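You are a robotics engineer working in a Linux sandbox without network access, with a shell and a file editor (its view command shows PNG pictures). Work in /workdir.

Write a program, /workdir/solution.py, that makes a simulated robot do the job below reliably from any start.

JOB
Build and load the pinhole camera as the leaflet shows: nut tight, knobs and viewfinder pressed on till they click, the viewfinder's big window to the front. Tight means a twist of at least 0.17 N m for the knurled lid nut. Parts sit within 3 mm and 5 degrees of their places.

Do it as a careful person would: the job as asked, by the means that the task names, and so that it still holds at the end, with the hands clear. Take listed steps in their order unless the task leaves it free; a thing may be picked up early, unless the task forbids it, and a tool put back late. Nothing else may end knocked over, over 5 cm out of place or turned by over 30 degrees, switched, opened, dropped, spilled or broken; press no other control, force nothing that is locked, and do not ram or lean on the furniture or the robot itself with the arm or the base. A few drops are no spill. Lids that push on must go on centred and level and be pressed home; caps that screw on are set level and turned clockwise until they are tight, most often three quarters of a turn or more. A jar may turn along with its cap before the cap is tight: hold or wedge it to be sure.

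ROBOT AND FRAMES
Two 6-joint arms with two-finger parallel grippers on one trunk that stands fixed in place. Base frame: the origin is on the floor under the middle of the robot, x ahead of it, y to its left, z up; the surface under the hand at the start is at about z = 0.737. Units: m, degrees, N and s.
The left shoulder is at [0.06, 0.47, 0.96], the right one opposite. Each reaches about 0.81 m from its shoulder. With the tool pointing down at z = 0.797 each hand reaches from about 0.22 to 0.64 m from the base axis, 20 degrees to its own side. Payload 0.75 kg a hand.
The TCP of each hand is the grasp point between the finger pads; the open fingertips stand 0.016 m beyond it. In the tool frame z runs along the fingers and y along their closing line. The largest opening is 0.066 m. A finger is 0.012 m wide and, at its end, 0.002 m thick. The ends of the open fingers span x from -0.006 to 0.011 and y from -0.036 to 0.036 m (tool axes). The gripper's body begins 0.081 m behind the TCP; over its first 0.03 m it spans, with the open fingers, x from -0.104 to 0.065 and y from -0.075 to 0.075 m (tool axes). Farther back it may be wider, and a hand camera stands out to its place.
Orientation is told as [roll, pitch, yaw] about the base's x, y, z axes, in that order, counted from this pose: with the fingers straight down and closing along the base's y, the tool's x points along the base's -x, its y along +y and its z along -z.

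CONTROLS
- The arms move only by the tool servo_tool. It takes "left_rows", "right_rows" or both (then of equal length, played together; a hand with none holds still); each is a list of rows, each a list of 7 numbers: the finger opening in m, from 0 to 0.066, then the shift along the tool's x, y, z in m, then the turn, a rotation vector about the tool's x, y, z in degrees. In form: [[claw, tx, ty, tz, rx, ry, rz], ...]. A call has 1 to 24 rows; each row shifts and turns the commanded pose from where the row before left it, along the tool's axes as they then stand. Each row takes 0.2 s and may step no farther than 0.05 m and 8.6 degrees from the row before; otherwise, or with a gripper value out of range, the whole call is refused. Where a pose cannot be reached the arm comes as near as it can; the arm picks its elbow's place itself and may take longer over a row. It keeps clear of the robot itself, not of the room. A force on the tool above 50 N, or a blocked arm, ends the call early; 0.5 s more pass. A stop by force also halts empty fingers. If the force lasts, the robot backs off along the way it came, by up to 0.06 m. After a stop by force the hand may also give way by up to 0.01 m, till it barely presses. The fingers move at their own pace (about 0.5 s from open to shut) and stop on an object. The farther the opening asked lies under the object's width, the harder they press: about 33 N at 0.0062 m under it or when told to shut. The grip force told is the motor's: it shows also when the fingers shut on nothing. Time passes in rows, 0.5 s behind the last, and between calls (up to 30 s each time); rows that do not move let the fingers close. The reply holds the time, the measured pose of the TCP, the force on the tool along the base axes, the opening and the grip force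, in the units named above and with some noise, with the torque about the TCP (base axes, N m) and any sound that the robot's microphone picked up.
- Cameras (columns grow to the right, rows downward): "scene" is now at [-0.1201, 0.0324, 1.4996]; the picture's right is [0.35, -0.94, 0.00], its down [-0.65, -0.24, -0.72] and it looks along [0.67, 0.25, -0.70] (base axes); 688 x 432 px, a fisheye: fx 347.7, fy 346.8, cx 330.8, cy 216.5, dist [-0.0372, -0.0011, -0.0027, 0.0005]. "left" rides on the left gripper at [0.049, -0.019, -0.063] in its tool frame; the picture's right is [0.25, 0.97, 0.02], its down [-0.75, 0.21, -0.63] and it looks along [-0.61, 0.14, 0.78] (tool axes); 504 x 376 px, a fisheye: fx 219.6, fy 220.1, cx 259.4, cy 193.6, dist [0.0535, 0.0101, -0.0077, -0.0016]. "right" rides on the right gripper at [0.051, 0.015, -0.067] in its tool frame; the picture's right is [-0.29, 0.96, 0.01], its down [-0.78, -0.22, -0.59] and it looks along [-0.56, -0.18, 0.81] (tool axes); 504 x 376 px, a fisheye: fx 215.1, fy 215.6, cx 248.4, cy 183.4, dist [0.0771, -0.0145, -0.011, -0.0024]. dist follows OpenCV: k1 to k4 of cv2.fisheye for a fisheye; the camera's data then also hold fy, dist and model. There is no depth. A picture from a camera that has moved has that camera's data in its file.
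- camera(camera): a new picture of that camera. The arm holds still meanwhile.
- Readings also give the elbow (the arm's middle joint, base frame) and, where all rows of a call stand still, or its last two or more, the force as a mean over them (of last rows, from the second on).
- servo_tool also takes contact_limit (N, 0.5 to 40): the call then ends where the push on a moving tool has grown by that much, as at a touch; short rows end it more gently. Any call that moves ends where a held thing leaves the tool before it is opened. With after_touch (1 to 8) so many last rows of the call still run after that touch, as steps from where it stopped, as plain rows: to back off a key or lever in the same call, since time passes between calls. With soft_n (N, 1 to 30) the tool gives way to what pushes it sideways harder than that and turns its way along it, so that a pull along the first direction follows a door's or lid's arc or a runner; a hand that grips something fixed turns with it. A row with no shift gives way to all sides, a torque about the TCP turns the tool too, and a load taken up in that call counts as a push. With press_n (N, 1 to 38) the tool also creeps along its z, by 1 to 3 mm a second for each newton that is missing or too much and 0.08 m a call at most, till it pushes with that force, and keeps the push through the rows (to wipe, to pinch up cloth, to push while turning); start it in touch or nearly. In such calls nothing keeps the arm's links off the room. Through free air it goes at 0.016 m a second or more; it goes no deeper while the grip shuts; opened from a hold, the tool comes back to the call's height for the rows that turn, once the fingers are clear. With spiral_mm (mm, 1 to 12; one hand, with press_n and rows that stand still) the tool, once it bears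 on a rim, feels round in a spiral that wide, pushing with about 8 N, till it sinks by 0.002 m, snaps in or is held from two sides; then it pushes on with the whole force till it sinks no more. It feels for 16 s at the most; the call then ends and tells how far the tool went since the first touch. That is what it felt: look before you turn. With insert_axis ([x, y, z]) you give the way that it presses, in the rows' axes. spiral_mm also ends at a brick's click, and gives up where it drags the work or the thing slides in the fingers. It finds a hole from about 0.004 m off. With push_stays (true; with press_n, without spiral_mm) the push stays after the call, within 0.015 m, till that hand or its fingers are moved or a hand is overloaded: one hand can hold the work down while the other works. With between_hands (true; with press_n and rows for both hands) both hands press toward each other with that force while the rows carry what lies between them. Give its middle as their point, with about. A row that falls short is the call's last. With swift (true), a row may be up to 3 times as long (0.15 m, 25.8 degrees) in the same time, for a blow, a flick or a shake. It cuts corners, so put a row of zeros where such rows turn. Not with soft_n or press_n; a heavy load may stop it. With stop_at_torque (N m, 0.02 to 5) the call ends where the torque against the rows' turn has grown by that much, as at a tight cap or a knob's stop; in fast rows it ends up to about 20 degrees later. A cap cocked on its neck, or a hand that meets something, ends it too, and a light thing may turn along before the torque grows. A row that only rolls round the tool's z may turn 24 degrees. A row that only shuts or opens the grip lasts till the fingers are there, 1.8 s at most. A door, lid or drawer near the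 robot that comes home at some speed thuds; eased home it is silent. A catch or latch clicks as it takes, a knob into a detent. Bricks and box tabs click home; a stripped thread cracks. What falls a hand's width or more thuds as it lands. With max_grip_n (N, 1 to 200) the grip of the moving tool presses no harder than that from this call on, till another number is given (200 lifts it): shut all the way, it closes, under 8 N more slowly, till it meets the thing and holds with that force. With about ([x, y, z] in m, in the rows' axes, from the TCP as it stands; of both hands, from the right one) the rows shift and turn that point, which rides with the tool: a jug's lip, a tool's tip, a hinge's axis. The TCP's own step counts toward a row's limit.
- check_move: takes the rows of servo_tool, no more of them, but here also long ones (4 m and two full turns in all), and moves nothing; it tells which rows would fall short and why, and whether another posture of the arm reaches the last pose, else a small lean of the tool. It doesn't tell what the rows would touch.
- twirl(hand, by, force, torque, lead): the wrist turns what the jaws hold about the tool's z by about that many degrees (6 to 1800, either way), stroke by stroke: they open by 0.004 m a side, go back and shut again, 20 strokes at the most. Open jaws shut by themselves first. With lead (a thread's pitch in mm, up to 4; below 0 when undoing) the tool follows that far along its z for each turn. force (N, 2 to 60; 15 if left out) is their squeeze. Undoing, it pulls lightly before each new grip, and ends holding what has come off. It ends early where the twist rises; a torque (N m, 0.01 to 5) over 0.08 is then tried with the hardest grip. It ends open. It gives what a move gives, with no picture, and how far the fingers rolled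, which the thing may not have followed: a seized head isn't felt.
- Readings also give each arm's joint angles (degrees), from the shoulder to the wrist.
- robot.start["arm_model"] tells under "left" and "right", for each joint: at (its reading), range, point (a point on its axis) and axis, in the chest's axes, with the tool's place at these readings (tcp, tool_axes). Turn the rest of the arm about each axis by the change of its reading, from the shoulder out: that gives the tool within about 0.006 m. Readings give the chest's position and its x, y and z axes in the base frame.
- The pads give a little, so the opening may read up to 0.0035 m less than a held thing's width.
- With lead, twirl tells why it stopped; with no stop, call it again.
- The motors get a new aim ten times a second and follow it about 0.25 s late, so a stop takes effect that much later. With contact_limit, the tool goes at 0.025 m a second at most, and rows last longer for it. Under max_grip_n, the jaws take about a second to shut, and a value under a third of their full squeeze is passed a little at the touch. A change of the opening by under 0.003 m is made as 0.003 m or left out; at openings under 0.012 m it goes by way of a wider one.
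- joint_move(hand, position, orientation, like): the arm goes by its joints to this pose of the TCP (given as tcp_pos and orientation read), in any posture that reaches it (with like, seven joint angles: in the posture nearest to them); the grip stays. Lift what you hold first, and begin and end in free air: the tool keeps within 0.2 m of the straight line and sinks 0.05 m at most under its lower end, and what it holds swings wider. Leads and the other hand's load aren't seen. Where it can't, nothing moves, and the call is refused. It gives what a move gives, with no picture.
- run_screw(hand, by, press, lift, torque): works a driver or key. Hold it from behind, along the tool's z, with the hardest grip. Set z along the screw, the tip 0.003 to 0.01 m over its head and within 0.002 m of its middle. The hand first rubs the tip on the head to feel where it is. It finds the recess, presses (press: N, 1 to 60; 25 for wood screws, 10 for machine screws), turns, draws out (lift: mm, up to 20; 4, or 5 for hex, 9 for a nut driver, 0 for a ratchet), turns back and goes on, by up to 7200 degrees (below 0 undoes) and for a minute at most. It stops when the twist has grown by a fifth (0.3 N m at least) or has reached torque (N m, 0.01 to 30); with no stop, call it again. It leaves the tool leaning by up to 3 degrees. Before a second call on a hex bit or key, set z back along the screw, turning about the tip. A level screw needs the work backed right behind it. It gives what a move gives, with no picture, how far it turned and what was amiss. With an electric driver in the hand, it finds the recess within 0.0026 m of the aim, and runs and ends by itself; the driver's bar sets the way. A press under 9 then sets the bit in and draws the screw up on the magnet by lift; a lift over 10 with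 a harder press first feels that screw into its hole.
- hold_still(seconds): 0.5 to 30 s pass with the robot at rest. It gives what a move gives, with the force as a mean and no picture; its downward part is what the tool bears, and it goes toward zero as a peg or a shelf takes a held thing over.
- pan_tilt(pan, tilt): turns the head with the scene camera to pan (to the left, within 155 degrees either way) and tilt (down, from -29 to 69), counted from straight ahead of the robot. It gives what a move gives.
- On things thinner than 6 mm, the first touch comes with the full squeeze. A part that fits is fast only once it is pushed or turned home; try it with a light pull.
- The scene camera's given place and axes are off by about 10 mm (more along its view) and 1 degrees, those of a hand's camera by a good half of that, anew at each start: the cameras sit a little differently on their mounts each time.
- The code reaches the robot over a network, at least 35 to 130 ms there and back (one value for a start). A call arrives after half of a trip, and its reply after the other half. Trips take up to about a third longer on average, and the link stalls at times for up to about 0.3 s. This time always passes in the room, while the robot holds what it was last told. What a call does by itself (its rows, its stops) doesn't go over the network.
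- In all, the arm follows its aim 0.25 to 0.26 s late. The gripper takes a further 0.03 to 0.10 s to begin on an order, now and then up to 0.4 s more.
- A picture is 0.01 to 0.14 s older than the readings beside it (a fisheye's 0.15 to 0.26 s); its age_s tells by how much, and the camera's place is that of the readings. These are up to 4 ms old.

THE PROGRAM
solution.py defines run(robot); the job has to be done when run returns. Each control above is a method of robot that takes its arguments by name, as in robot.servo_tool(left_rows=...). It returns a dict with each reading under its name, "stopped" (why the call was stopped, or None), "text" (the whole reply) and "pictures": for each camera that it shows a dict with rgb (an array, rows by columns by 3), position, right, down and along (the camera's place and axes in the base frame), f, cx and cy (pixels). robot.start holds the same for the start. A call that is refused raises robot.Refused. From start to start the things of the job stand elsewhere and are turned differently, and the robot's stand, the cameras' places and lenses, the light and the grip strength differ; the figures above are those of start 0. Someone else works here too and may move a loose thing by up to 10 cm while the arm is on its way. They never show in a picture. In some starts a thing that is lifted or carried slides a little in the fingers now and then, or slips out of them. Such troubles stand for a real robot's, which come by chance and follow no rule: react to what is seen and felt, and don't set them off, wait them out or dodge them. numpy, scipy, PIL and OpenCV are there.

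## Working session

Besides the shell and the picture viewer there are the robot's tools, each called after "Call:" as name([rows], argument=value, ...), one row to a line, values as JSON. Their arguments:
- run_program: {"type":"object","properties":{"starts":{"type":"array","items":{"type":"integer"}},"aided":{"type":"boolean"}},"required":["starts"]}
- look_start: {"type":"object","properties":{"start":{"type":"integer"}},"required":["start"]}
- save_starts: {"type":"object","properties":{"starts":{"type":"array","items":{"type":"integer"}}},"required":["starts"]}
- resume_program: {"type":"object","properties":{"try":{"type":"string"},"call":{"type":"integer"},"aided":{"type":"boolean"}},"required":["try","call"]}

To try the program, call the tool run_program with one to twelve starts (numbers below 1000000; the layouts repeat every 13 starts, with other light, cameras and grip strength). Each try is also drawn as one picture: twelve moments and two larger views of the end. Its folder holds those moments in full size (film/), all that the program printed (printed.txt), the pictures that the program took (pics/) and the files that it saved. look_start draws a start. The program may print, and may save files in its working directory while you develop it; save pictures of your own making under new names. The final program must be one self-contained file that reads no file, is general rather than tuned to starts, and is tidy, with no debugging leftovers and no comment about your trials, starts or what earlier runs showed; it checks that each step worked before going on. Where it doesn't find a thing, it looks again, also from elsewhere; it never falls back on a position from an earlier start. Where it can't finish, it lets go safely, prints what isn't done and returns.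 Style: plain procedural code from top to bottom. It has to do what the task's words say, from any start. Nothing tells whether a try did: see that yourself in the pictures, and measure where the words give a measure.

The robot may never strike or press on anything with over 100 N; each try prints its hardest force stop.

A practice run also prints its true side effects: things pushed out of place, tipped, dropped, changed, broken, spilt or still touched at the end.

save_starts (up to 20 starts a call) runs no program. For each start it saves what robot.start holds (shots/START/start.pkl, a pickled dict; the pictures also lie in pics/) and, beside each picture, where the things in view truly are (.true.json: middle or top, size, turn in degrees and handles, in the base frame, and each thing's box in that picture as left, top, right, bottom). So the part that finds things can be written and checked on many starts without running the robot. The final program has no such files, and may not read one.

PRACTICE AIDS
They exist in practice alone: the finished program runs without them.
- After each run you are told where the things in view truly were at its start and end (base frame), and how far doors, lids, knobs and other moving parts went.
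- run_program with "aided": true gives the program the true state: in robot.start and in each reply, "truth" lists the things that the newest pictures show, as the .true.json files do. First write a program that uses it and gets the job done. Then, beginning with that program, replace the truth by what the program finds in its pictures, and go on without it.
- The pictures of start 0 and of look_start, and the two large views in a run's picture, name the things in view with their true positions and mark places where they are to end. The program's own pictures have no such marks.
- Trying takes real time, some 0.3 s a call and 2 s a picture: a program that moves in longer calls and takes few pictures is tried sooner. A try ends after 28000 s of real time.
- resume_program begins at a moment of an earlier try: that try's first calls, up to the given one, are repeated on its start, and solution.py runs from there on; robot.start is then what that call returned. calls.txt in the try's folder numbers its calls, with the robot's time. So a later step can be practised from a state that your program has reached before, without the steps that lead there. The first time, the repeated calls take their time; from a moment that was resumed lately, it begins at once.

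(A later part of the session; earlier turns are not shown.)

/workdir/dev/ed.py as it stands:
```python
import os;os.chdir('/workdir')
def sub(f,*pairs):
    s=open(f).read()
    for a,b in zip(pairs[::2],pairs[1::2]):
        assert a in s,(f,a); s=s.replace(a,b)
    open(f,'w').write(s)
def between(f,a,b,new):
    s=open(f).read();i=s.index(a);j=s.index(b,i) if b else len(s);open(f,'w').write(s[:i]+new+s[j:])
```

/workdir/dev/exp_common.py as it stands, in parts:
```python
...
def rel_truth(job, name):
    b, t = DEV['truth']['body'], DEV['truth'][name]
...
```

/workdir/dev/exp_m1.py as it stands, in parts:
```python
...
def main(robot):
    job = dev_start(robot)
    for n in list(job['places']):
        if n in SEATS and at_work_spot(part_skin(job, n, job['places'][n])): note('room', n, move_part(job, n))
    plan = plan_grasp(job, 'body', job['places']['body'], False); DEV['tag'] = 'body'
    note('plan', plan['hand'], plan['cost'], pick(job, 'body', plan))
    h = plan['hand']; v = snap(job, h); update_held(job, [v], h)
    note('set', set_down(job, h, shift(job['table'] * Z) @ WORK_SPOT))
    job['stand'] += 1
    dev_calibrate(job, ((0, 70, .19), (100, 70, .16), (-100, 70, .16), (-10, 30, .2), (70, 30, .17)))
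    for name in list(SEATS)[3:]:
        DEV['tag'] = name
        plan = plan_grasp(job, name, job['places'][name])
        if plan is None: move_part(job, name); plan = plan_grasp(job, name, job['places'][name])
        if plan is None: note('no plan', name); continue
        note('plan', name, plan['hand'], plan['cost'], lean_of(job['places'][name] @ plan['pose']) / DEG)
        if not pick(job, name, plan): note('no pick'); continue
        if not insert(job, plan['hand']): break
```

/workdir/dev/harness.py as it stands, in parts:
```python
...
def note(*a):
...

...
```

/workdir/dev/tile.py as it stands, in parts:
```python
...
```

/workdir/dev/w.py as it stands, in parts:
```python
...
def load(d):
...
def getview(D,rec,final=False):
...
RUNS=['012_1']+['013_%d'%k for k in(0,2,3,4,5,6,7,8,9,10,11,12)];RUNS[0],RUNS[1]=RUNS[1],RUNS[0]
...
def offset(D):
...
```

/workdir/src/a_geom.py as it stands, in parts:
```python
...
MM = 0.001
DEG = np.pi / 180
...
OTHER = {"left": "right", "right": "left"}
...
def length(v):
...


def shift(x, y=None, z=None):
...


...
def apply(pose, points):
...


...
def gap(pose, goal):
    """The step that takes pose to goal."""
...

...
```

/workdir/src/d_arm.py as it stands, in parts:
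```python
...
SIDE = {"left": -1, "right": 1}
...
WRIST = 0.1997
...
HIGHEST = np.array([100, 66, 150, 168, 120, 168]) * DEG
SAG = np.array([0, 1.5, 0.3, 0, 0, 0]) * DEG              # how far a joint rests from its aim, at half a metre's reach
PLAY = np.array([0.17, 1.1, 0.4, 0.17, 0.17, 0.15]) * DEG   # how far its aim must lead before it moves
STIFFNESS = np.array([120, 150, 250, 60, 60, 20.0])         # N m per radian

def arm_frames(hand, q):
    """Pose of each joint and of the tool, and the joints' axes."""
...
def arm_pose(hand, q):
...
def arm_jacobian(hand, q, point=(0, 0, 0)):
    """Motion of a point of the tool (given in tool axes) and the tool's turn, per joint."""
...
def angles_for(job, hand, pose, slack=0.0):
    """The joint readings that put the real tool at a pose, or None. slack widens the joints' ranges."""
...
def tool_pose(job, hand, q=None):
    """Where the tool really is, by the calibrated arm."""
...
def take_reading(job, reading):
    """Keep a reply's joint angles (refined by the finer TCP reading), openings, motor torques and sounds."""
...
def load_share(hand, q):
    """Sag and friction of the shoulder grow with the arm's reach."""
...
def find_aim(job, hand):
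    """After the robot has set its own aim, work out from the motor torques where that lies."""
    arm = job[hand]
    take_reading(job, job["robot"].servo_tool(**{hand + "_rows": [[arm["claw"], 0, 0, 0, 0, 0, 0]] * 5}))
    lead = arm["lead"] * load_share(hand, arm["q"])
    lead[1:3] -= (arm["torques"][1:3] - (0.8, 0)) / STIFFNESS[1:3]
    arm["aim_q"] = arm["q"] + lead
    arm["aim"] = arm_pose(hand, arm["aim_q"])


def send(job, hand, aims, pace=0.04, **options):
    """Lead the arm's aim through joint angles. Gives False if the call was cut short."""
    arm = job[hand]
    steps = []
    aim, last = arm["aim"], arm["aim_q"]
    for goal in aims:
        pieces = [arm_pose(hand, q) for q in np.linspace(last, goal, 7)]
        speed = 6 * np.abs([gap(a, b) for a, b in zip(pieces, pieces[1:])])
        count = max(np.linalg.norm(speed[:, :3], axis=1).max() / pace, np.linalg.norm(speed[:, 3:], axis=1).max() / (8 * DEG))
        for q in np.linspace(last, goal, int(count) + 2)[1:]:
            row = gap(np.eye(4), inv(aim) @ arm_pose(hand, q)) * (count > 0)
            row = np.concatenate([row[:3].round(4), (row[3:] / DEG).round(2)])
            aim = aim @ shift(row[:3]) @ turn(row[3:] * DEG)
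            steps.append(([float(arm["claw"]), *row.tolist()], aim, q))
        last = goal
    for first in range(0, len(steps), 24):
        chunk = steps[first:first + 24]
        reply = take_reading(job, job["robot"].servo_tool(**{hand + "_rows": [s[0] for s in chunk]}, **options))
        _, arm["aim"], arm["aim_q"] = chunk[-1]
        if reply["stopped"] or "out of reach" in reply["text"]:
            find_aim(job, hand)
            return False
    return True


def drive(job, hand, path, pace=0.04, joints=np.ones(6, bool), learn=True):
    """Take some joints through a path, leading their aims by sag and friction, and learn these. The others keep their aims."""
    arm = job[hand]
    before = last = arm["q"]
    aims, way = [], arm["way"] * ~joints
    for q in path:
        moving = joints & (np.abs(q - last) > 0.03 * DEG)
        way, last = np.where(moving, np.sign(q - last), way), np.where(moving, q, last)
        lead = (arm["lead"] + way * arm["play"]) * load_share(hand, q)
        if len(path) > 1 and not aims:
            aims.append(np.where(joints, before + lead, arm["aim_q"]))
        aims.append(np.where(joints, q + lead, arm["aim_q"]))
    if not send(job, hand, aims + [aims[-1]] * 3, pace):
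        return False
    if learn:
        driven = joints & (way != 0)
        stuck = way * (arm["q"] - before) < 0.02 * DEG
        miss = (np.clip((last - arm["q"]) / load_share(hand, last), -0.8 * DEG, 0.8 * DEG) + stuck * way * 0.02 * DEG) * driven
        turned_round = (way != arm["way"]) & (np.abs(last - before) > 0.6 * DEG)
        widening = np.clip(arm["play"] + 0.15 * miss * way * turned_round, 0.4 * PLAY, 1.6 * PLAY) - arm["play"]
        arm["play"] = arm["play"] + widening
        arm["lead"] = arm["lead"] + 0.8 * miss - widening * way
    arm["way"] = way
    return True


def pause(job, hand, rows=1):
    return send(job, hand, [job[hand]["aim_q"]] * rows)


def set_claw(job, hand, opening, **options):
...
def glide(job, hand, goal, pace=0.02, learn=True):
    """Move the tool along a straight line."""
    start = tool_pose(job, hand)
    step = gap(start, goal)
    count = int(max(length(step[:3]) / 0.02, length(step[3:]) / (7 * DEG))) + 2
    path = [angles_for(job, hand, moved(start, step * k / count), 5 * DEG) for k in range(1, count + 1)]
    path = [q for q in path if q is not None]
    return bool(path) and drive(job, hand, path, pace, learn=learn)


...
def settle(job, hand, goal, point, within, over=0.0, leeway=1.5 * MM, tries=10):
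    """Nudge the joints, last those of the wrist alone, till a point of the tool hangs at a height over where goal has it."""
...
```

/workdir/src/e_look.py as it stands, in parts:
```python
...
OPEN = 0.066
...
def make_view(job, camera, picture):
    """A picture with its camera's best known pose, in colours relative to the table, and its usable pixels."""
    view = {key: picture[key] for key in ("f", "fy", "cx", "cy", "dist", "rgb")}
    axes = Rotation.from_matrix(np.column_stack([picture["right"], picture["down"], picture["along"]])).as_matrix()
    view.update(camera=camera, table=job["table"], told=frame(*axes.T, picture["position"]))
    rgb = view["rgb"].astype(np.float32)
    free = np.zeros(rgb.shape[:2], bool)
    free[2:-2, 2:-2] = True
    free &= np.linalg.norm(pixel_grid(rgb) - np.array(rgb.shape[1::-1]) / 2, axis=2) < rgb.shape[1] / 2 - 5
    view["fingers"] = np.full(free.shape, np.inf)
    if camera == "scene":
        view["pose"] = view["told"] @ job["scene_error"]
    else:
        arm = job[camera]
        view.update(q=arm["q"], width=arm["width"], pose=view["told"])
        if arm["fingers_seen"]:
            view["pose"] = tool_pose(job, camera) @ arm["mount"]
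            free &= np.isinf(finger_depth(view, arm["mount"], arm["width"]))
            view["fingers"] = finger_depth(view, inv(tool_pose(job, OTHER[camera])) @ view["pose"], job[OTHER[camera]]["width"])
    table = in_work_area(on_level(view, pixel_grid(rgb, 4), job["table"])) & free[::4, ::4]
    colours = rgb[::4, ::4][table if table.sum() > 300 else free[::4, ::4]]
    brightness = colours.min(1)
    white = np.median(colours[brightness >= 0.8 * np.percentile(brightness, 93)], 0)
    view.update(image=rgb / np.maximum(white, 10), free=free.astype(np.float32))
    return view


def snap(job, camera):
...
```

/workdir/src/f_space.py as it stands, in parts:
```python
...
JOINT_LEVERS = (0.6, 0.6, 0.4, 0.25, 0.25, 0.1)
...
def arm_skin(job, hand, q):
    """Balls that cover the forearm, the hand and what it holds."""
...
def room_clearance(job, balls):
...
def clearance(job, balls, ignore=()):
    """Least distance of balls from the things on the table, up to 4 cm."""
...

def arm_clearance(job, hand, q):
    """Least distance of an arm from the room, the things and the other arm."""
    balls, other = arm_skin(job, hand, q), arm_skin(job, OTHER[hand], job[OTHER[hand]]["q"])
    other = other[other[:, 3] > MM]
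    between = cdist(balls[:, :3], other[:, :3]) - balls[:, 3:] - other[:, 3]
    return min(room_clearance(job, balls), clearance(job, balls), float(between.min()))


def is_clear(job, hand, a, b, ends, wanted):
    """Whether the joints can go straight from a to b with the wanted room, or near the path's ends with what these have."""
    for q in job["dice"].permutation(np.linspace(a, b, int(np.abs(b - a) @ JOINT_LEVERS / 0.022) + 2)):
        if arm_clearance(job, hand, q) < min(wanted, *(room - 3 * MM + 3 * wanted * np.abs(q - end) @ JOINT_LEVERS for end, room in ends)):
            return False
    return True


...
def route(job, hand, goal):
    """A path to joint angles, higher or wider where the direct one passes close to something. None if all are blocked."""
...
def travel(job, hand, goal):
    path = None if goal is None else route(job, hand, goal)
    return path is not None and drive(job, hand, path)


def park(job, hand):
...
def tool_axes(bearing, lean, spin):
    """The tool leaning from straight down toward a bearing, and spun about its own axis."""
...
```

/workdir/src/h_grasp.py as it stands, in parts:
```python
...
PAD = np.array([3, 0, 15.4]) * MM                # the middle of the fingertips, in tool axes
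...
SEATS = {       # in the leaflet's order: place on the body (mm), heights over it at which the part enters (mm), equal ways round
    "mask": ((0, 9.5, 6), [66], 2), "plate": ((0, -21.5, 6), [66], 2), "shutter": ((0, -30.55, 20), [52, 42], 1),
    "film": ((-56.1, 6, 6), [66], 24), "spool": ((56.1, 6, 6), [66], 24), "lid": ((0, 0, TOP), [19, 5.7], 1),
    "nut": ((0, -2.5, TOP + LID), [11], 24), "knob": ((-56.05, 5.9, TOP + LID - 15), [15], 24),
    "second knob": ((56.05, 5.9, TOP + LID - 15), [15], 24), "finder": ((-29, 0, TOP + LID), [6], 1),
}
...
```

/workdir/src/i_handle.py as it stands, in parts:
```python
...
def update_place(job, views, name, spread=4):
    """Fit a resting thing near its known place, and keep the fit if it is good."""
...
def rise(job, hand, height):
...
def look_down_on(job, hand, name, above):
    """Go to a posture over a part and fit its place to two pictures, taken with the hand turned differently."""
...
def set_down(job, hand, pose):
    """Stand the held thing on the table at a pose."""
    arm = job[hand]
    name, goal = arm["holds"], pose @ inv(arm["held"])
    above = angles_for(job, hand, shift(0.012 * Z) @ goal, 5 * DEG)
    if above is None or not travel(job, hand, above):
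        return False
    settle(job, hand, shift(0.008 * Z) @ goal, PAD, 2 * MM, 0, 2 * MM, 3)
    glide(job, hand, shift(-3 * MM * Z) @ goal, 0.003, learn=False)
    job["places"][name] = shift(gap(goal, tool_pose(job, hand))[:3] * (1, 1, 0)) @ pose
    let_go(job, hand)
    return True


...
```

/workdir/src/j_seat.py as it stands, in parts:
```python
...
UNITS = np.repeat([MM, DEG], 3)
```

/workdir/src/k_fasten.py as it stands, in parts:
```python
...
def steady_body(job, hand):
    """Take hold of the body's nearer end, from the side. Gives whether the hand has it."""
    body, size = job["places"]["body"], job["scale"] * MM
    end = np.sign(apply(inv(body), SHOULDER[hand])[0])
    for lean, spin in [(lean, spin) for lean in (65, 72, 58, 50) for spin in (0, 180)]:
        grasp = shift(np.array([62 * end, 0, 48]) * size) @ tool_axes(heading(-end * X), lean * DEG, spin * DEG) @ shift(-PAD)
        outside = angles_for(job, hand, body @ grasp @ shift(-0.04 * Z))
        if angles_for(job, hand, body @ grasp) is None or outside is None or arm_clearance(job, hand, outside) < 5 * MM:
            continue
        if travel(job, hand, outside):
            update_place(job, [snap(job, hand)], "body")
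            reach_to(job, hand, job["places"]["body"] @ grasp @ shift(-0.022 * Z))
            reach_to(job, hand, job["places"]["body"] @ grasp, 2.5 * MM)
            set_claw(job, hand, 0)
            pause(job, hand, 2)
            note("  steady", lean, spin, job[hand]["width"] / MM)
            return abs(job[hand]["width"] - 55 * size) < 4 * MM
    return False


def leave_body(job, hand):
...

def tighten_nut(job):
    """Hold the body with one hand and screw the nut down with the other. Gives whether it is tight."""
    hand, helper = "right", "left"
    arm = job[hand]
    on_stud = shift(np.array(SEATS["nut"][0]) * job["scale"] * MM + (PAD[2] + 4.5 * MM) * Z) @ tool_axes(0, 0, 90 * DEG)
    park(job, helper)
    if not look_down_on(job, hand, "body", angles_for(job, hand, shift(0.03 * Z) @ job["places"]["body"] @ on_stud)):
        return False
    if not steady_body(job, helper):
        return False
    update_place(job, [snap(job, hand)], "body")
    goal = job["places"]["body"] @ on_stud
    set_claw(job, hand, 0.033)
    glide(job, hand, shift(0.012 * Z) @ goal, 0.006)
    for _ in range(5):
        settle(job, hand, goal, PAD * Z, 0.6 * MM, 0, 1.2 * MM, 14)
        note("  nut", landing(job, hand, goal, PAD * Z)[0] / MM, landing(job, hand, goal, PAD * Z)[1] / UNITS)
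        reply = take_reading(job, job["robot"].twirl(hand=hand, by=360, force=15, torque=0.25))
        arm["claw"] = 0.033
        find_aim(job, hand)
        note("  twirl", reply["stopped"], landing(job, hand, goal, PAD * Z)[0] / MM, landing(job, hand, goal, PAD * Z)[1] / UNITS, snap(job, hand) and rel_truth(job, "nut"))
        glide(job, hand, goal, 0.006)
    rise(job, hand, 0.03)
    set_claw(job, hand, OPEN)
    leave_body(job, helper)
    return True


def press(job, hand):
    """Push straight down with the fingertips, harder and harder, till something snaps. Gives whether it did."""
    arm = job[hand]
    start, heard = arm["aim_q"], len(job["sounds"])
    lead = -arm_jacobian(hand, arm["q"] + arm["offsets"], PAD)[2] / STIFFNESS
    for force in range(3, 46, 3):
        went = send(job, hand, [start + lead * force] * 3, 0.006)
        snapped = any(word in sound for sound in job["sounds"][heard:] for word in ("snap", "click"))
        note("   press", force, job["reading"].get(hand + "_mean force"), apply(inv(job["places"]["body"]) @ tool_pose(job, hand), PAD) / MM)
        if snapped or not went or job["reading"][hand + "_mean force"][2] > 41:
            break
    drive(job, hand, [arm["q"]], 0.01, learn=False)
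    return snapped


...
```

View /workdir/start0/pics/000_scene.png

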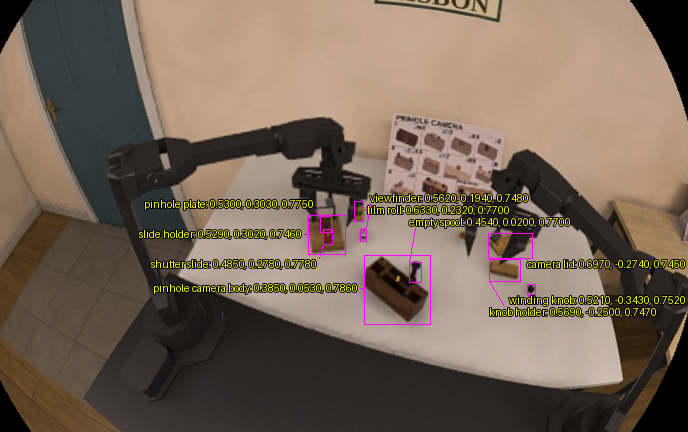

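```bash
cd /workdir && cat > /tmp/t.py <<'E'
exec(open('/workdir/dev/w.py').read())
D=load('020_5')
last=None
for k,_,_,r in D['calls']:
    for t in r.get('truth') or []:
        if t['name']=='knurled lid nut':
            c=np.array(t['centre'])
            if last is None or length(c-last)>.002: print(k,c*1000,t['tilt']);last=c
D=load('020_1')
for k,n,kw,r in D['calls']:
    if r.get('stopped'): print(k,n,r['stopped'])
E
python3 /tmp/t.py; ./n 020_1 0 9999 'rub|hover|lower|press|sight' | grep -n -i -E 'nut|twirl|knob|steady' | cut -c1-330 | head -50
```

```text
1 [548. -58. 747.] 0
308 [596. -37. 747.] 0
371 twirl the force on the tool changed by as much as was asked; the commanded pose is now the measured one
378 twirl the arm has no room for the strokes
386 twirl the force on the tool changed by as much as was asked; the commanded pose is now the measured one
393 twirl the arm has no room for the strokes
404 twirl the force on the tool changed by as much as was asked; the commanded pose is now the measured one
433 servo_tool stopped in row 3 (right hand): the force on the tool passed its limit at 50 N (the readings are from after the stop); the commanded pose is now the measured one
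34:262 plan nut right 0.977 15
35:269 place nut 0.743 278 [0.6 0.3 -0.1] [-0.2 -0.2 -0.1]
36:277 closed nut 20.9 21.9 [1.5 -0.2 -1]
37:278 seat nut 0.317 0.002
42:353 steady 50 0 55.9
44:370 nut 1.34 [-0.5 -0.7 0 0.5 -0.4 0.1]
45:371 REPLY twirl {'fingers rolled': 151.0, 'strokes': 3}
46:373 TRUE nut [0.3 -3 89.6] yaw -38 tilt 0 foot 84 body [0.3 0 0.8] -75
47:373 twirl the force on the tool changed by as much as was asked; the commanded pose is now the measured one 0.312 [4.1 4.5 0 0.1 -0.7 132.9] None
48:377 nut 0.0433 [-0.3 0.4 0 0.1 -0.1 0.2]
49:378 REPLY twirl {'fingers rolled': 113.0, 'strokes': 5}
50:380 TRUE nut [0.3 -3 88.6] yaw 211 tilt 0 foot 83 body [0.3 0 0.8] -75
51:380 twirl the arm has no room for the strokes -3.74 [-1.7 2.3 0 -2.9 -2.3 133.3] None
52:385 nut -0.481 [0.2 -0.2 0 0.6 0.5 0]
53:386 REPLY twirl {'fingers rolled': 111.0, 'strokes': 3}
54:388 TRUE nut [-0.5 -1.8 88.6] yaw 93 tilt 0 foot 83 body [0.3 0 0.8] -75
55:388 twirl the force on the tool changed by as much as was asked; the commanded pose is now the measured one -3.89 [-4.3 -2.8 0 -1.5 0.3 132.4] None
56:392 nut -0.226 [-0.4 0.5 0 -0.2 0.4 -0.2]
57:393 REPLY twirl {'fingers rolled': 113.0, 'strokes': 5}
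58:395 TRUE nut [0.3 -3 88.6] yaw -20 tilt 0 foot 83 body [0.3 0 0.8] -75
59:395 twirl the arm has no room for the strokes -3.97 [0.3 -0.5 0 -3.5 -3.5 133.2] None
60:403 nut -0.342 [-0.5 0 0 0 -0.4 -0.2]
61:404 REPLY twirl {'fingers rolled': 124.0, 'strokes': 4}
62:406 TRUE nut [0.3 -3 87.6] yaw 214 tilt 0 foot 82 body [0.3 0 0.8] -75
63:406 twirl the force on the tool changed by as much as was asked; the commanded pose is now the measured one 9.77 [-0.1 7.4 0 2.2 -0.7 133.6] None
65:413 TRUE nut [0.3 -3 87.6] yaw 214 tilt 0 foot 82 body [0.3 0 0.8] -75
66:413 done nut True
67:413 plan knob right 0.385 7.5
68:419 place knob 0.988 168 [1.3 0.6 -1.4] [0.2 -0.1 0]
70:436 closed knob 0 21.9 [-17 -21 0.7]
72:438 plan second knob right 0.0285 0
73:442 place second knob 0.18 101 [4.8 -1.7 -7] [0 0.1 0]
```

```bash
cd /workdir && cat > /tmp/t.py <<'E'
exec(open('/workdir/dev/w.py').read())
D=load('020_1')
job,v=getview(D,419)
print(job['right']['lead']/DEG, job['right']['play']/DEG, job['places']['knob'][:3,3]/MM)
for k,n,kw,r in D['calls']:
    if 415<=k<=436:
        take_reading(job,r)
        rows=np.array(kw.get('right_rows',[[0]*7]))
        print(k,n[:5],len(rows),(rows[:,1:4].sum(0)/MM).round(1),(apply(tool_pose(job,'right'),PAD)/MM).round(1),(job['right']['q']/DEG).round(1),r['right_force'],r['right_grip_width'],'OOR' if 'out of reach' in r['text'] else '')
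for k,n,kw,r in D['calls']:
    if 'out of reach' in r['text']:
        i=r['text'].index('out of reach');print(k,list(kw)[0],r['text'][max(0,i-60):i+200].replace('\n',' | '))
E
python3 /tmp/t.py
```

```text
[ 0.71 -1.33 -1.51  1.86  0.17 -3.4 ] [0.11 1.21 0.16 0.27 0.07 0.24] [ 579.28 -235.87  743.37]
415 servo 1 [0. 0. 0.] [323.1  -6.6 850.5] [60.6 42.7 62.  -1.3 76.9 43.2] [0.2, -0.2, -7.4] 0.066 
416 servo 22 [-189.4 -302.7   64.5] [ 565.4 -253.   804.9] [21.3 44.5 68.2  5.1 62.3 19.7] [4.4, 2.3, 6.3] 0.066 Traceback (most recent call last):
  File "/tmp/t.py", line 7, in <module>
    take_reading(job,r)
    ~~~~~~~~~~~~^^^^^^^
  File "/workdir/src/d_arm.py", line 83, in take_reading
    q = np.delete(reading[hand + "_joint angles"], 2) * DEG
                  ~~~~~~~^^^^^^^^^^^^^^^^^^^^^^^^
KeyError: 'left_joint angles'
```

```bash
cd /workdir && sed -i "s/if 415<=k<=436:/if 415<=k<=436 and n!='camera':/; s/if 'out of reach' in r\['text'\]:/if 'out of reach' in r.get('text',''):/" /tmp/t.py && python3 /tmp/t.py | cut -c1-260
```

```text
[ 0.71 -1.33 -1.51  1.86  0.17 -3.4 ] [0.11 1.21 0.16 0.27 0.07 0.24] [ 579.28 -235.87  743.37]
415 servo 1 [0. 0. 0.] [323.1  -6.6 850.5] [60.6 42.7 62.  -1.3 76.9 43.2] [0.2, -0.2, -7.4] 0.066 
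416 servo 22 [-189.4 -302.7   64.5] [ 565.4 -253.   804.9] [21.3 44.5 68.2  5.1 62.3 19.7] [4.4, 2.3, 6.3] 0.066 
418 servo 23 [ 0.1 10.3  5.1] [ 563.2 -247.5  802.6] [ 22.2  44.9  67.8   5.5  62.8 -59.6] [4.6, 2.6, 5.9] 0.066 
420 servo 2 [0. 0. 0.] [ 562.5 -247.2  801.8] [ 22.2  44.9  68.    5.7  62.6 -59.6] [5.1, 1.9, 4.5] 0.044 
421 servo 12 [-1.5  0.6 16. ] [ 561.  -245.6  781.1] [ 22.2  47.3  67.7   6.2  61.4 -59.3] [-12.1, -5.3, 2.4] 0.044 
422 servo 4 [14.9 22.  18.7] [ 541.4 -252.7  764.9] [ 22.2  47.2  71.1   6.5  61.5 -59.7] [2.9, 1.3, 4.4] 0.044 
423 servo 4 [11.7 15.4 16.7] [ 533.4 -255.5  760.8] [ 22.3  47.   72.4   6.5  61.8 -60.4] [21.2, 8.8, 13.4] 0.0445 
424 servo 4 [3.9 6.  7.4] [ 530.3 -256.8  760.9] [ 22.3  46.6  73.2   6.4  61.8 -60.4] [20.3, 7.4, 17.6] 0.0445 
425 servo 4 [1.8 3.8 5.4] [ 527.8 -257.2  760.8] [ 22.4  46.6  73.2   6.3  62.4 -59.7] [9.8, 2.5, 21.1] 0.0445 
426 servo 4 [0.9 0.9 3.4] [ 526.9 -257.7  761.2] [ 22.3  46.6  73.2   6.3  62.7 -59.6] [14.0, 4.7, 23.1] 0.0445 
427 servo 19 [-26.7 -40.9 -14.1] [ 557.4 -244.8  760.1] [ 22.4  50.8  65.1   6.3  63.3 -59.2] [-21.5, -9.5, 20.1] 0.0431 
428 servo 4 [ 7.9 10.7 11.7] [ 556.9 -245.   759.8] [ 22.4  50.5  65.8   6.3  62.7 -60.5] [20.0, 8.9, 23.9] 0.0441 
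429 servo 4 [2.6 3.2 6.2] [ 556.6 -245.1  759.8] [ 22.3  50.4  65.9   6.5  62.7 -60.4] [20.6, 7.7, 26.5] 0.0441 
430 servo 4 [1.4 1.1 4.2] [ 555.8 -245.3  760. ] [ 22.3  50.4  65.9   6.5  62.9 -60. ] [0.6, 0.7, 29.4] 0.0442 
431 servo 4 [1.  1.  3.8] [ 554.  -245.1  760.3] [ 22.3  50.4  65.8   6.7  63.4 -59.8] [-10.5, -4.7, 31.3] 0.0441 
432 servo 4 [ 0.9 -0.6  3.6] [ 554.  -245.2  760.4] [ 22.4  50.8  65.    6.6  64.4 -59.5] [-21.0, -8.2, 32.8] 0.0439 
433 servo 4 [-3.1 -6.6  0.7] [ 556.7 -245.2  760.8] [ 22.3  51.3  64.    6.3  64.9 -59.3] [15.4, 6.0, 3.5] 0.0436 
434 servo 5 [0. 0. 0.] [ 556.7 -245.2  760.9] [ 22.3  51.2  64.    6.3  64.9 -59.3] [11.0, 5.4, 2.9] 0.0439 
435 servo 2 [0. 0. 0.] [ 557.1 -245.6  760.9] [ 22.3  51.2  64.    6.2  64.8 -59.3] [10.4, 5.1, -0.2] 0.0 
436 servo 2 [0. 0. 0.] [ 557.1 -245.6  760.9] [ 22.3  51.2  64.    6.2  64.8 -59.3] [10.3, 3.7, 0.6] 0.0 
459 right_rows 5.1, 15.9] | right_elbow: [-0.118, -0.5441, 1.198] | right hand out of reach, approached as far as the arm can: row 7 (row 7: the arm can't take that pose from this posture; short by 0.021 m and 2.0 degrees) | right joints allow a turn about the
461 right_rows .2, 17.3] | right_elbow: [-0.1149, -0.5501, 1.198] | right hand out of reach, approached as far as the arm can: row 1 (row 1: joint 5 at its end (1 is at the shoulder); short by 0.005 m and 1.0 degrees) | right joints allow a turn about the tool
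463 right_rows 15.6, 19.4] | right_elbow: [-0.111, -0.559, 1.198] | right hand out of reach, approached as far as the arm can: row 1 (row 1: joint 5 at its end (1 is at the shoulder); short by 0.004 m and 1.0 degrees) | right joints allow a turn about the tool
468 right_rows 0.4, 10.9] | right_elbow: [0.0978, -0.2642, 1.183] | right hand out of reach, approached as far as the arm can: row 2 (row 2: the arm would meet the robot's body; short by 0.023 m and 2.0 degrees) | right joints allow a turn about the tool's z o
```

```bash
cd /workdir && cat > /tmp/t.py <<'E'
exec(open('/workdir/dev/w.py').read())
D=load('020_1')
for r in D['views']:
    if 340<r['n']<445:
        a=r['job']['right'];print(r['n'],'lead',a['lead']/DEG,'aim-q',(a['aim_q']-a['q'])/DEG,'aimgap',gap(a['aim'],arm_pose('right',a['aim_q']))/UNITS)
job,v=getview(D,419)
print({n:(job['places'][n][:3,3]/MM).round() for n in job['places']})
print([(t['name'],t['centre']) for t in v['truth']], offset(D))
for k,n,kw,r in D['calls']:
    if k in(371,378): print(r['text'])
E
python3 /tmp/t.py | cut -c1-400
```

```text
341 lead [ 0.05 -1.93  0.05 -0.13 -0.33 -0.06] aim-q [ 0.02 -0.95  0.76 -0.05 -0.67  0.11] aimgap [-0.03  0.01  0.02 -0.    0.   -0.  ]
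343 lead [ 0.01 -1.28 -0.59  0.01  0.1   0.05] aim-q [ 0.06  0.13 -0.93 -0.1  -0.06  0.2 ] aimgap [ 0.   -0.02  0.01  0.    0.    0.  ]
346 lead [ 0.01 -1.28 -0.59  0.01  0.1   0.05] aim-q [ 0.06  0.13 -0.93 -0.1  -0.06  0.2 ] aimgap [ 0.   -0.02  0.01  0.    0.    0.  ]
354 lead [ 0.01 -1.28 -0.59  0.01  0.1   0.05] aim-q [ 0.04  0.11 -0.92 -0.05 -0.09  0.18] aimgap [ 0.   -0.02  0.01  0.    0.    0.  ]
373 lead [-0.04 -1.55 -0.58  0.03  0.23 -0.16] aim-q [-0.04 -1.37 -0.54  0.03  0.23 -0.16] aimgap [0. 0. 0. 0. 0. 0.]
380 lead [-0.09 -1.61 -0.54 -0.1   0.19 -0.97] aim-q [-0.09 -1.45 -0.63 -0.1   0.19 -0.97] aimgap [0. 0. 0. 0. 0. 0.]
388 lead [-0.17 -1.68 -0.4   0.38 -0.19 -2.26] aim-q [-0.17 -1.47 -0.71  0.38 -0.19 -2.26] aimgap [0. 0. 0. 0. 0. 0.]
395 lead [-0.2  -1.81 -0.85  0.3  -0.28 -2.31] aim-q [-0.2  -1.55 -0.82  0.3  -0.28 -2.31] aimgap [0. 0. 0. 0. 0. 0.]
406 lead [-0.04 -1.85 -0.78  0.88 -0.39 -3.8 ] aim-q [-0.04 -1.81 -1.12  0.88 -0.39 -3.8 ] aimgap [0. 0. 0. 0. 0. 0.]
413 lead [-0.1  -2.49 -0.37  0.91 -1.1  -4.34] aim-q [-0.17 -3.91 -0.39  1.07 -1.22 -4.65] aimgap [-0.    0.02  0.   -0.    0.    0.  ]
417 lead [ 0.54 -1.97 -0.89  1.45 -0.46 -3.7 ] aim-q [  0.94   5.14 -10.57   2.02   4.36  -3.49] aimgap [ 0.05 -0.04  0.03 -0.   -0.    0.  ]
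419 lead [ 0.71 -1.33 -1.51  1.86  0.17 -3.4 ] aim-q [  0.87   5.41 -10.75   2.24   4.42  -3.57] aimgap [ 0.01  0.05 -0.01 -0.    0.   -0.  ]
440 lead [  1.14   7.53 -10.22   1.64   7.1   -2.55] aim-q [  1.01  10.15 -10.59   1.41   7.    -2.9 ] aimgap [-0.04 -0.02 -0.    0.    0.   -0.  ]
442 lead [  1.36   7.65 -10.08   1.01   6.68  -2.57] aim-q [ 1.3   9.73 -9.9   1.13  6.43 -2.34] aimgap [-0.    0.03  0.01  0.   -0.   -0.  ]
{'mask': array([634., 280., 743.]), 'plate': array([588., 286., 743.]), 'shutter': array([547., 292., 743.]), 'knob': array([ 579., -236.,  743.]), 'second knob': array([ 571., -280.,  743.]), 'finder': array([580., 203., 739.]), 'slide holder': array([590., 286., 739.]), 'knob holder': array([ 575., -258.,  739.]), 'body': array([330.,  -4., 740.])}
[('pinhole camera body', [0.323, -0.006, 0.785]), ('film roll', [0.317, 0.051, 0.777]), ('empty spool', [0.346, -0.06, 0.777]), ('frame mask', [0.632, 0.28, 0.776]), ('pinhole plate', [0.586, 0.286, 0.776]), ('shutter slide', [0.542, 0.292, 0.778]), ('camera lid', [0.327, -0.005, 0.819]), ('knurled lid nut', [0.324, -0.006, 0.827]), ('winding knob', [0.577, -0.236, 0.758]), ('winding knob', [0.569
clock: 791.5
left_tcp_pos: [0.3214, 0.0656, 0.8077]
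left_orientation: [-8.2, -52.7, -64.4]
left_force: [-0.3, 0.3, 0.3]
left_ft_torque: [0.28, -0.2, 0.29]
left_grip_width: 0.0559
left_grasp_force: 33.1
left_joint angles: [48.8, 28.7, 0.0, 124.2, 136.4, 30.4, -150.7]
left_elbow: [0.1889, 0.3219, 1.195]
right_tcp_pos: [0.3226, -0.012, 0.8386]
right_orientation: [0.0, -1.6, -114.4]
right_force: [-9.2, -14.6, -2.3]
right_ft_torque: [0.35, -0.24, 0.11]
right_grip_width: 0.0659
right_grasp_force: 0.1
right_joint angles: [60.2, 43.5, 0.0, 65.6, -0.1, 72.4, 174.6]
right_elbow: [0.184, -0.253, 1.1359]
chest position: [0.0001, -0.0, 0.9601]
chest axes: [[1.0, 0.0, 0.0], [0.0, 1.0, 0.0], [0.0, 0.0, 1.0]]
head pan, tilt: [0.0, 44.9]
stopped: the force on the tool changed by as much as was asked; the commanded pose is now the measured one
fingers rolled: 151.0
strokes: 3
clock: 840.3
left_tcp_pos: [0.3216, 0.0659, 0.8077]
left_orientation: [-8.3, -52.6, -64.3]
left_force: [1.1, -0.7, -1.1]
left_ft_torque: [0.12, -0.03, 0.02]
left_grip_width: 0.0559
left_grasp_force: 33.1
left_joint angles: [48.7, 28.7, 0.0, 124.2, 136.3, 30.4, -150.5]
left_elbow: [0.189, 0.323, 1.1951]
right_tcp_pos: [0.3244, -0.0097, 0.8345]
right_orientation: [0.5, 0.9, -114.3]
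right_force: [-2.8, -1.1, -0.3]
right_ft_torque: [-0.04, -0.23, 0.18]
right_grip_width: 0.0204
right_grasp_force: 15.9
right_joint angles: [60.3, 42.6, 0.0, 68.1, -0.5, 68.3, 174.6]
right_elbow: [0.182, -0.256, 1.14]
chest position: [0.0001, -0.0, 0.9601]
chest axes: [[1.0, 0.0, 0.0], [0.0, 1.0, 0.0], [0.0, 0.0, 1.0]]
head pan, tilt: [0.0, 44.9]
fingers rolled: 113.0
strokes: 5
stopped: the arm has no room for the strokes
```

```bash
cd /workdir && cat > /tmp/t.py <<'E'
exec(open('/workdir/dev/w.py').read())
rows=[]
for run in ['020_5','020_1','019_5']+RUNS[:6]:
    D=load(run); calls={k:(n,kw,r) for k,n,kw,r in D['calls']}
    for rec in D['views']:
        h=rec['camera']
        if h=='scene' or rec['n']-1 not in calls or (run=='020_1' and rec['n']>370): continue
        n,kw,r=calls[rec['n']-1]
        if n!='servo_tool' or h+'_rows' not in kw or rec['job'][h]['holds']: continue
        a=rec['job'][h]; poses,axes=arm_frames(h,a['q'])
        F=np.array(r.get(h+'_mean force',r[h+'_force']));T=np.array(r[h+'_ft_torque'])
        tau=np.r_[(arm_jacobian(h,a['q'],-WRIST*Z)[:3].T@F)[:3],axes[3:]@T]
        tau2=arm_jacobian(h,a['q']).T@np.r_[F,T]
        rows.append(np.r_[tau,a['way'],load_share(h,a['q'])[1],F[2],tau2])
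R=np.array(rows);print(len(R))
for k in range(6):
    for s in(-1,1):
        m=R[:,6+k]==s
        print(k,s,m.sum(),np.percentile(R[m,k],[0,2,25,50,75,98,100]),'full',np.percentile(R[m,14+k],[0,2,25,50,75,98,100]))
print(np.percentile(R[:,13],[0,2,25,50,75,98,100]))
E
python3 /tmp/t.py
```

```text
534
0 -1 220 [-0.5  -0.27  0.1   0.21  0.32  0.62  0.74] full [-4.44 -2.08 -0.27  0.17  0.51  3.43  4.75]
0 1 284 [-0.76 -0.64 -0.41 -0.25 -0.08  0.27  0.55] full [-4.65 -2.64 -0.5  -0.01  0.55  2.97  4.4 ]
1 -1 117 [-0.18  2.54  3.42  3.92  4.19  4.56  4.8 ] full [-1.93 -1.47  0.17  1.5   3.38  4.96  5.28]
1 1 416 [-3.   -2.85 -2.49 -2.26 -1.98 -1.46  3.22] full [-4.49 -3.92 -2.85 -1.65  1.36  4.14  5.15]
2 -1 248 [-0.96 -0.26  1.29  1.83  2.22  2.53  2.73] full [-3.87 -0.29  2.55  4.42  5.98  7.45  7.83]
2 1 286 [-2.34 -2.23 -2.06 -1.85 -1.52  0.4   0.99] full [-7.39 -6.34 -3.22 -2.69 -2.04  1.49  7.41]
3 -1 229 [-0.16 -0.13  0.04  0.1   0.13  0.17  0.2 ] full [-1.48 -1.03 -0.28 -0.04  0.11  0.92  1.04]
3 1 292 [-0.21 -0.18 -0.14 -0.1  -0.05  0.11  0.19] full [-1.62 -1.55 -0.39  0.02  0.28  0.88  1.14]
4 -1 367 [-0.47 -0.32  0.31  0.35  0.42  0.48  0.5 ] full [-6.27 -4.62 -0.94 -0.36  0.89  5.98  6.77]
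4 1 164 [-0.51 -0.47 -0.4  -0.33 -0.08  0.36  0.41] full [-5.64 -4.35  0.34  3.31  4.76  6.6   7.  ]
5 -1 258 [-0.13 -0.09 -0.04  0.01  0.04  0.13  0.14] full [-0.13 -0.09 -0.04  0.01  0.04  0.13  0.14]
5 1 271 [-0.17 -0.13 -0.07 -0.02  0.02  0.09  0.12] full [-0.17 -0.13 -0.07 -0.02  0.02  0.09  0.12]
[-12.45  -8.81  -2.53   2.85   5.3    7.07   7.67]
```

```bash
cd /workdir && cat > /tmp/e.py <<'E'
exec(open('/workdir/dev/ed.py').read())
sub('src/d_arm.py','''    lead = arm["lead"] * load_share(hand, arm["q"])
    lead[1:3] -= (arm["torques"][1:3] - (0.8, 0)) / STIFFNESS[1:3]
    arm["aim_q"] = arm["q"] + lead
    arm["aim"] = arm_pose(hand, arm["aim_q"])
''','''    lead = -SAG * load_share(hand, arm["q"])
    lead[1:3] -= (arm["torques"][1:3] - IDLE_TORQUES[1:]) / STIFFNESS[1:3]
    arm.update(lead=-SAG, aim_q=arm["q"] + lead, aim=arm_pose(hand, arm["q"] + lead))


def strained(job, hand):
    """Whether an arm's motors work against more than their friction."""
    return bool(np.any(np.abs(job[hand]["torques"][:3] - IDLE_TORQUES) > (2.0, 5.3, 4.0)))
''','''STIFFNESS = np''','''IDLE_TORQUES = np.array([0, 0.8, 0])
STIFFNESS = np''')
between('src/d_arm.py','def drive(','def pause(','''def learn_leads(job, hand, before, goal, way):
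    """From how the joints that were driven one way missed their goals, learn their sag and friction and where their aims lie."""
    arm, share = job[hand], load_share(hand, goal)
    most = 0.8 * DEG + 0.15 * np.abs(goal - before)[:3].max()
    stuck = way * (arm["q"] - before) < 0.02 * DEG
    miss = (np.clip((goal - arm["q"]) / share, -most, most) + stuck * way * 0.02 * DEG) * (way != 0)
    turned_round = (way != arm["way"]) & (np.abs(goal - before) > 0.6 * DEG)
    widening = np.clip(arm["play"] + 0.15 * miss * way * turned_round, 0.6 * PLAY, 1.5 * PLAY) - arm["play"]
    lead = arm["lead"] + 0.8 * miss - widening * way
    arm.update(play=arm["play"] + widening, lead=np.clip(lead, -1.3 * SAG - 0.3 * DEG, -0.7 * SAG + 0.3 * DEG))
    if np.any(lead != arm["lead"]):
        arm["aim_q"] = arm["aim_q"] - (lead - arm["lead"]) * share
        arm["aim"] = arm_pose(hand, arm["aim_q"])


def drive(job, hand, path, pace=0.04, joints=np.ones(6, bool), free=True):
    """Take some joints through a path, leading their aims by sag and friction; the others keep their aims.

    Gives False if the move was cut short or, where it was to end in free air, ends against something."""
    arm = job[hand]
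    before = last = arm["q"]
    aims, way = [], arm["way"] * ~joints
    for q in path:
        moving = joints & (np.abs(q - last) > 0.03 * DEG)
        way, last = np.where(moving, np.sign(q - last), way), np.where(moving, q, last)
        lead = (arm["lead"] + way * arm["play"]) * load_share(hand, q)
        if len(path) > 1 and not aims:
            aims.append(np.where(joints, before + lead, arm["aim_q"]))
        aims.append(np.where(joints, q + lead, arm["aim_q"]))
    went = send(job, hand, aims + [aims[-1]] * 3, pace) and not (free and strained(job, hand))
    if went and free:
        learn_leads(job, hand, before, last, way * joints)
    note("  STRAINED", hand, arm["torques"][:3]) if not went else None
    arm["way"] = way
    return went


''')
for f in ['src/d_arm.py','src/i_handle.py','src/j_seat.py','src/k_fasten.py']:
    s=open(f).read().replace('learn=learn','free=free').replace('learn=False','free=False').replace('learn=True','free=True');open(f,'w').write(s)
sub('src/f_space.py','''    path = None if goal is None else route(job, hand, goal)
    return path is not None and drive(job, hand, path)
''','''    """Take an arm to joint angles by a free path. Gives whether it got there."""
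    path = None if goal is None else route(job, hand, goal)
    if path is None or not drive(job, hand, path):
        return False
    return np.abs(job[hand]["q"] - goal) @ JOINT_LEVERS < 0.02 or drive(job, hand, [goal])
''')
between('src/k_fasten.py','def tighten_nut','def press(','''def twist(job, hand):
    """The torque with which the wrist turns the tool clockwise, its own friction included."""
    return float(-tool_pose(job, hand)[:3, 2] @ job["reading"][hand + "_ft_torque"])


def roll(job, hand, angle):
    """Turn the tool clockwise about its own axis with the last joint alone."""
    return send(job, hand, [job[hand]["aim_q"] + np.eye(6)[5] * SIDE[hand] * angle] * 4)


def free_roll(job, hand, way):
    """How far the tool can be rolled one way before it meets its limit or the other arm."""
    q = job[hand]["q"]
    for angle in np.arange(10, 340, 10) * DEG:
        turned = q + np.eye(6)[5] * SIDE[hand] * way * angle
        if turned[5] * SIDE[hand] * way > HIGHEST[5] or arms_apart(job, hand, turned) < 8 * MM:
            break
    return angle - 10 * DEG


def tighten_nut(job):
    """Hold the body with one hand and screw the nut down with the other. Gives whether it is tight."""
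    hand, helper = "right", "left"
    arm = job[hand]
    on_stud = shift(np.array(SEATS["nut"][0]) * job["scale"] * MM + (PAD[2] + 4 * MM) * Z) @ tool_axes(0, 0, 90 * DEG)
    park(job, helper)
    if not look_down_on(job, hand, "body", angles_for(job, hand, shift(0.03 * Z) @ job["places"]["body"] @ on_stud)):
        return False
    if not steady_body(job, helper):
        return False
    update_place(job, [snap(job, hand)], "body")
    goal = job["places"]["body"] @ on_stud
    set_claw(job, hand, 0.033)
    glide(job, hand, shift(0.012 * Z) @ goal, 0.006)
    settle(job, hand, goal, PAD * Z, 0.6 * MM, 0, 1.2 * MM, 14)

    def st(tag):
        note("  ", tag, gap(goal @ shift(PAD * Z), tool_pose(job, hand) @ shift(PAD * Z))[:3] / MM, "q6", arm["q"][5] / DEG, "lag", (arm["aim_q"] - arm["q"])[5] / DEG, "tw", twist(job, hand), job["reading"][hand + "_ft_torque"][:2], "w", arm["width"] / MM, job["reading"][hand + "_grasp_force"], "L", job["reading"][helper + "_ft_torque"][2])
    tight = 0
    for stroke in range(9):
        roll(job, hand, -free_roll(job, hand, -1))
        st("back")
        set_claw(job, hand, 0, max_grip_n=10)
        pause(job, hand, 2)
        st("shut")
        span = free_roll(job, hand, 1)
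        for part in range(2):
            roll(job, hand, span / 2)
            st("turn")
        tight += twist(job, hand) > 0.13
        set_claw(job, hand, 0.033)
        snap(job, hand)
        rel_truth(job, "nut")
        if tight > 1:
            break
    for grip in (20, 200):
        roll(job, hand, -90 * DEG)
        roll(job, hand, 10 * DEG)
        st("idle")
        set_claw(job, hand, 0, max_grip_n=grip)
        pause(job, hand, 2)
        for step in range(8):
            roll(job, hand, (1 + step) * DEG)
            st("tighten")
        set_claw(job, hand, 0.033)
        st("open")
        snap(job, hand)
        rel_truth(job, "nut")
    rise(job, hand, 0.03)
    set_claw(job, hand, OPEN)
    leave_body(job, helper)
    return True


''')
sub('src/k_fasten.py','for lean in (65, 72, 58, 50) for spin in (0, 180)','for spin in (180, 0) for lean in (65, 58, 50, 44)')
between('src/f_space.py','def arm_clearance','def is_clear','''def arms_apart(job, hand, q):
    """Least distance of an arm at some joint angles from the other arm."""
    balls, other = arm_skin(job, hand, q), arm_skin(job, OTHER[hand], job[OTHER[hand]]["q"])
    other = other[other[:, 3] > MM]
    return float((cdist(balls[:, :3], other[:, :3]) - balls[:, 3:] - other[:, 3]).min())


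def arm_clearance(job, hand, q):
    """Least distance of an arm from the room, the things and the other arm."""
    balls = arm_skin(job, hand, q)
    return min(room_clearance(job, balls), clearance(job, balls), arms_apart(job, hand, q))


''')
sub('dev/exp_m1.py','list(SEATS)[3:]',"DO")
open('dev/exp_m1.py','a').write("\nDO=['lid','nut']\n")
E
python3 /tmp/e.py && python3 build.py dev/exp_common.py dev/exp_m1.py && python3 lay.py 1 6 10 12
```

```text
1690 lines
1 L 0.151 z 0.739 body 374,69 y-111 | film 610,34 y-104 | spool 424,-4 y93 | mask 632,280 y83 | plate 586,286 y-97 | shut 542,292 y-98 | lid 652,-403 y-11 | knob 577,-236 y46 | knob 569,-280 y76 | vf 578,203 y-105 | SH 588,286 y-97 | KH 573,-258 y-100
6 L 0.158 z 0.741 body 499,166 y109 | film 732,355 y-72 | spool 722,-263 y-102 | mask 500,384 y120 | plate 461,361 y-60 | shut 417,336 y-60 | lid 632,118 y114 | nut 463,-53 y46 | knob 538,-191 y62 | knob 561,-232 y1 | vf 624,285 y36 | KH 549,-212 y-61 | SH 460,361 y-60
10 L 0.152 z 0.75 body 541,93 y27 | film 434,-296 y-48 | spool 408,137 y92 | mask 514,291 y64 | plate 473,312 y-116 | shut 432,332 y-116 | lid 656,-265 y52 | nut 461,-60 y67 | knob 474,-158 y180 | knob 454,-198 y-121 | KH 464,-178 y-117 | SH 474,311 y-116
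12 L 0.156 z 0.744 body 452,-83 y-7 | film 625,-181 y51 | spool 557,209 y126 | mask 454,227 y149 | plate 431,189 y-31 | shut 408,151 y149 | lid 702,-287 y-67 | nut 636,-96 y-52 | knob 568,-293 y69 | knob 602,-323 y-93 | vf 532,96 y-166 | SH 431,188 y-31
```

Call:
run_program(starts=[1,6], aided=true)

```text
start 1: the program ran to its end; ended at 578 s after 267 calls; force stops 0; side effects: none; picture: runs/021_start1/film.png
truly, at the start (base frame, m): pinhole camera body middle [0.374, 0.069, 0.785], turned -111.0 degrees; film roll middle [0.61, 0.034, 0.771], turned -104.0 degrees; empty spool middle [0.424, -0.004, 0.771], turned 93.0 degrees; frame mask middle [0.632, 0.28, 0.776], turned 83.0 degrees; pinhole plate middle [0.586, 0.286, 0.776], turned -97.0 degrees; shutter slide middle [0.542, 0.292, 0.778], turned -98.0 degrees; camera lid middle [0.652, -0.403, 0.747], turned -11.0 degrees; winding knob middle [0.577, -0.236, 0.758], turned 46.0 degrees; winding knob middle [0.569, -0.28, 0.758], turned 76.0 degrees; viewfinder middle [0.578, 0.203, 0.75], turned -105.0 degrees; slide holder middle [0.588, 0.286, 0.748], turned -97.0 degrees; knob holder middle [0.573, -0.258, 0.749], turned -100.0 degrees
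truly, at the end (base frame, m): pinhole camera body middle [0.335, 0.001, 0.785], turned -71.0 degrees; film roll middle [0.61, 0.034, 0.771], turned -104.0 degrees; empty spool middle [0.424, -0.004, 0.771], turned 93.0 degrees; frame mask middle [0.632, 0.28, 0.776], turned 83.0 degrees; pinhole plate middle [0.586, 0.286, 0.776], turned -97.0 degrees; shutter slide middle [0.542, 0.292, 0.778], turned -98.0 degrees; camera lid middle [0.339, 0.002, 0.819], turned -71.0 degrees; knurled lid nut middle [0.336, 0.002, 0.826], turned -111.0 degrees; winding knob middle [0.577, -0.236, 0.758], turned 46.0 degrees; winding knob middle [0.569, -0.28, 0.758], turned 76.0 degrees; viewfinder middle [0.578, 0.203, 0.75], turned -105.0 degrees; slide holder middle [0.588, 0.286, 0.748], turned -97.0 degrees; knob holder middle [0.573, -0.258, 0.749], turned -100.0 degrees

start 6: the program ran to its end; ended at 637 s after 308 calls; force stops 0; side effects: none; picture: runs/021_start6/film.png
truly, at the start (base frame, m): pinhole camera body middle [0.499, 0.166, 0.788], turned 109.0 degrees; film roll middle [0.732, 0.355, 0.773], turned -72.0 degrees; empty spool middle [0.722, -0.263, 0.773], turned -102.0 degrees; frame mask middle [0.5, 0.384, 0.778], turned 120.0 degrees; pinhole plate middle [0.461, 0.361, 0.778], turned -60.0 degrees; shutter slide middle [0.417, 0.336, 0.78], turned -60.0 degrees; camera lid middle [0.632, 0.118, 0.748], turned 114.0 degrees; knurled lid nut middle [0.463, -0.053, 0.747], turned 46.0 degrees; winding knob middle [0.538, -0.191, 0.759], turned 62.0 degrees; winding knob middle [0.561, -0.232, 0.759], turned 1.0 degrees; viewfinder middle [0.624, 0.285, 0.752], turned 36.0 degrees; knob holder middle [0.549, -0.212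, 0.75], turned -61.0 degrees; slide holder middle [0.46, 0.361, 0.749], turned -60.0 degrees
truly, at the end (base frame, m): pinhole camera body middle [0.328, -0.001, 0.788], turned -76.0 degrees; film roll middle [0.732, 0.355, 0.773], turned -72.0 degrees; empty spool middle [0.722, -0.263, 0.773], turned -102.0 degrees; frame mask middle [0.5, 0.384, 0.778], turned 120.0 degrees; pinhole plate middle [0.461, 0.361, 0.778], turned -60.0 degrees; camera lid middle [0.332, 0.0, 0.824], turned -76.0 degrees; knurled lid nut middle [0.329, 0.0, 0.831], turned 6.0 degrees; winding knob middle [0.538, -0.191, 0.759], turned 62.0 degrees; winding knob middle [0.561, -0.232, 0.759], turned 1.0 degrees; viewfinder middle [0.624, 0.285, 0.752], turned 36.0 degrees; slide holder middle [0.46, 0.361, 0.749], turned -60.0 degrees; knob holder middle [0.549, -0.212, 0.75], turned -61.0 degrees
```

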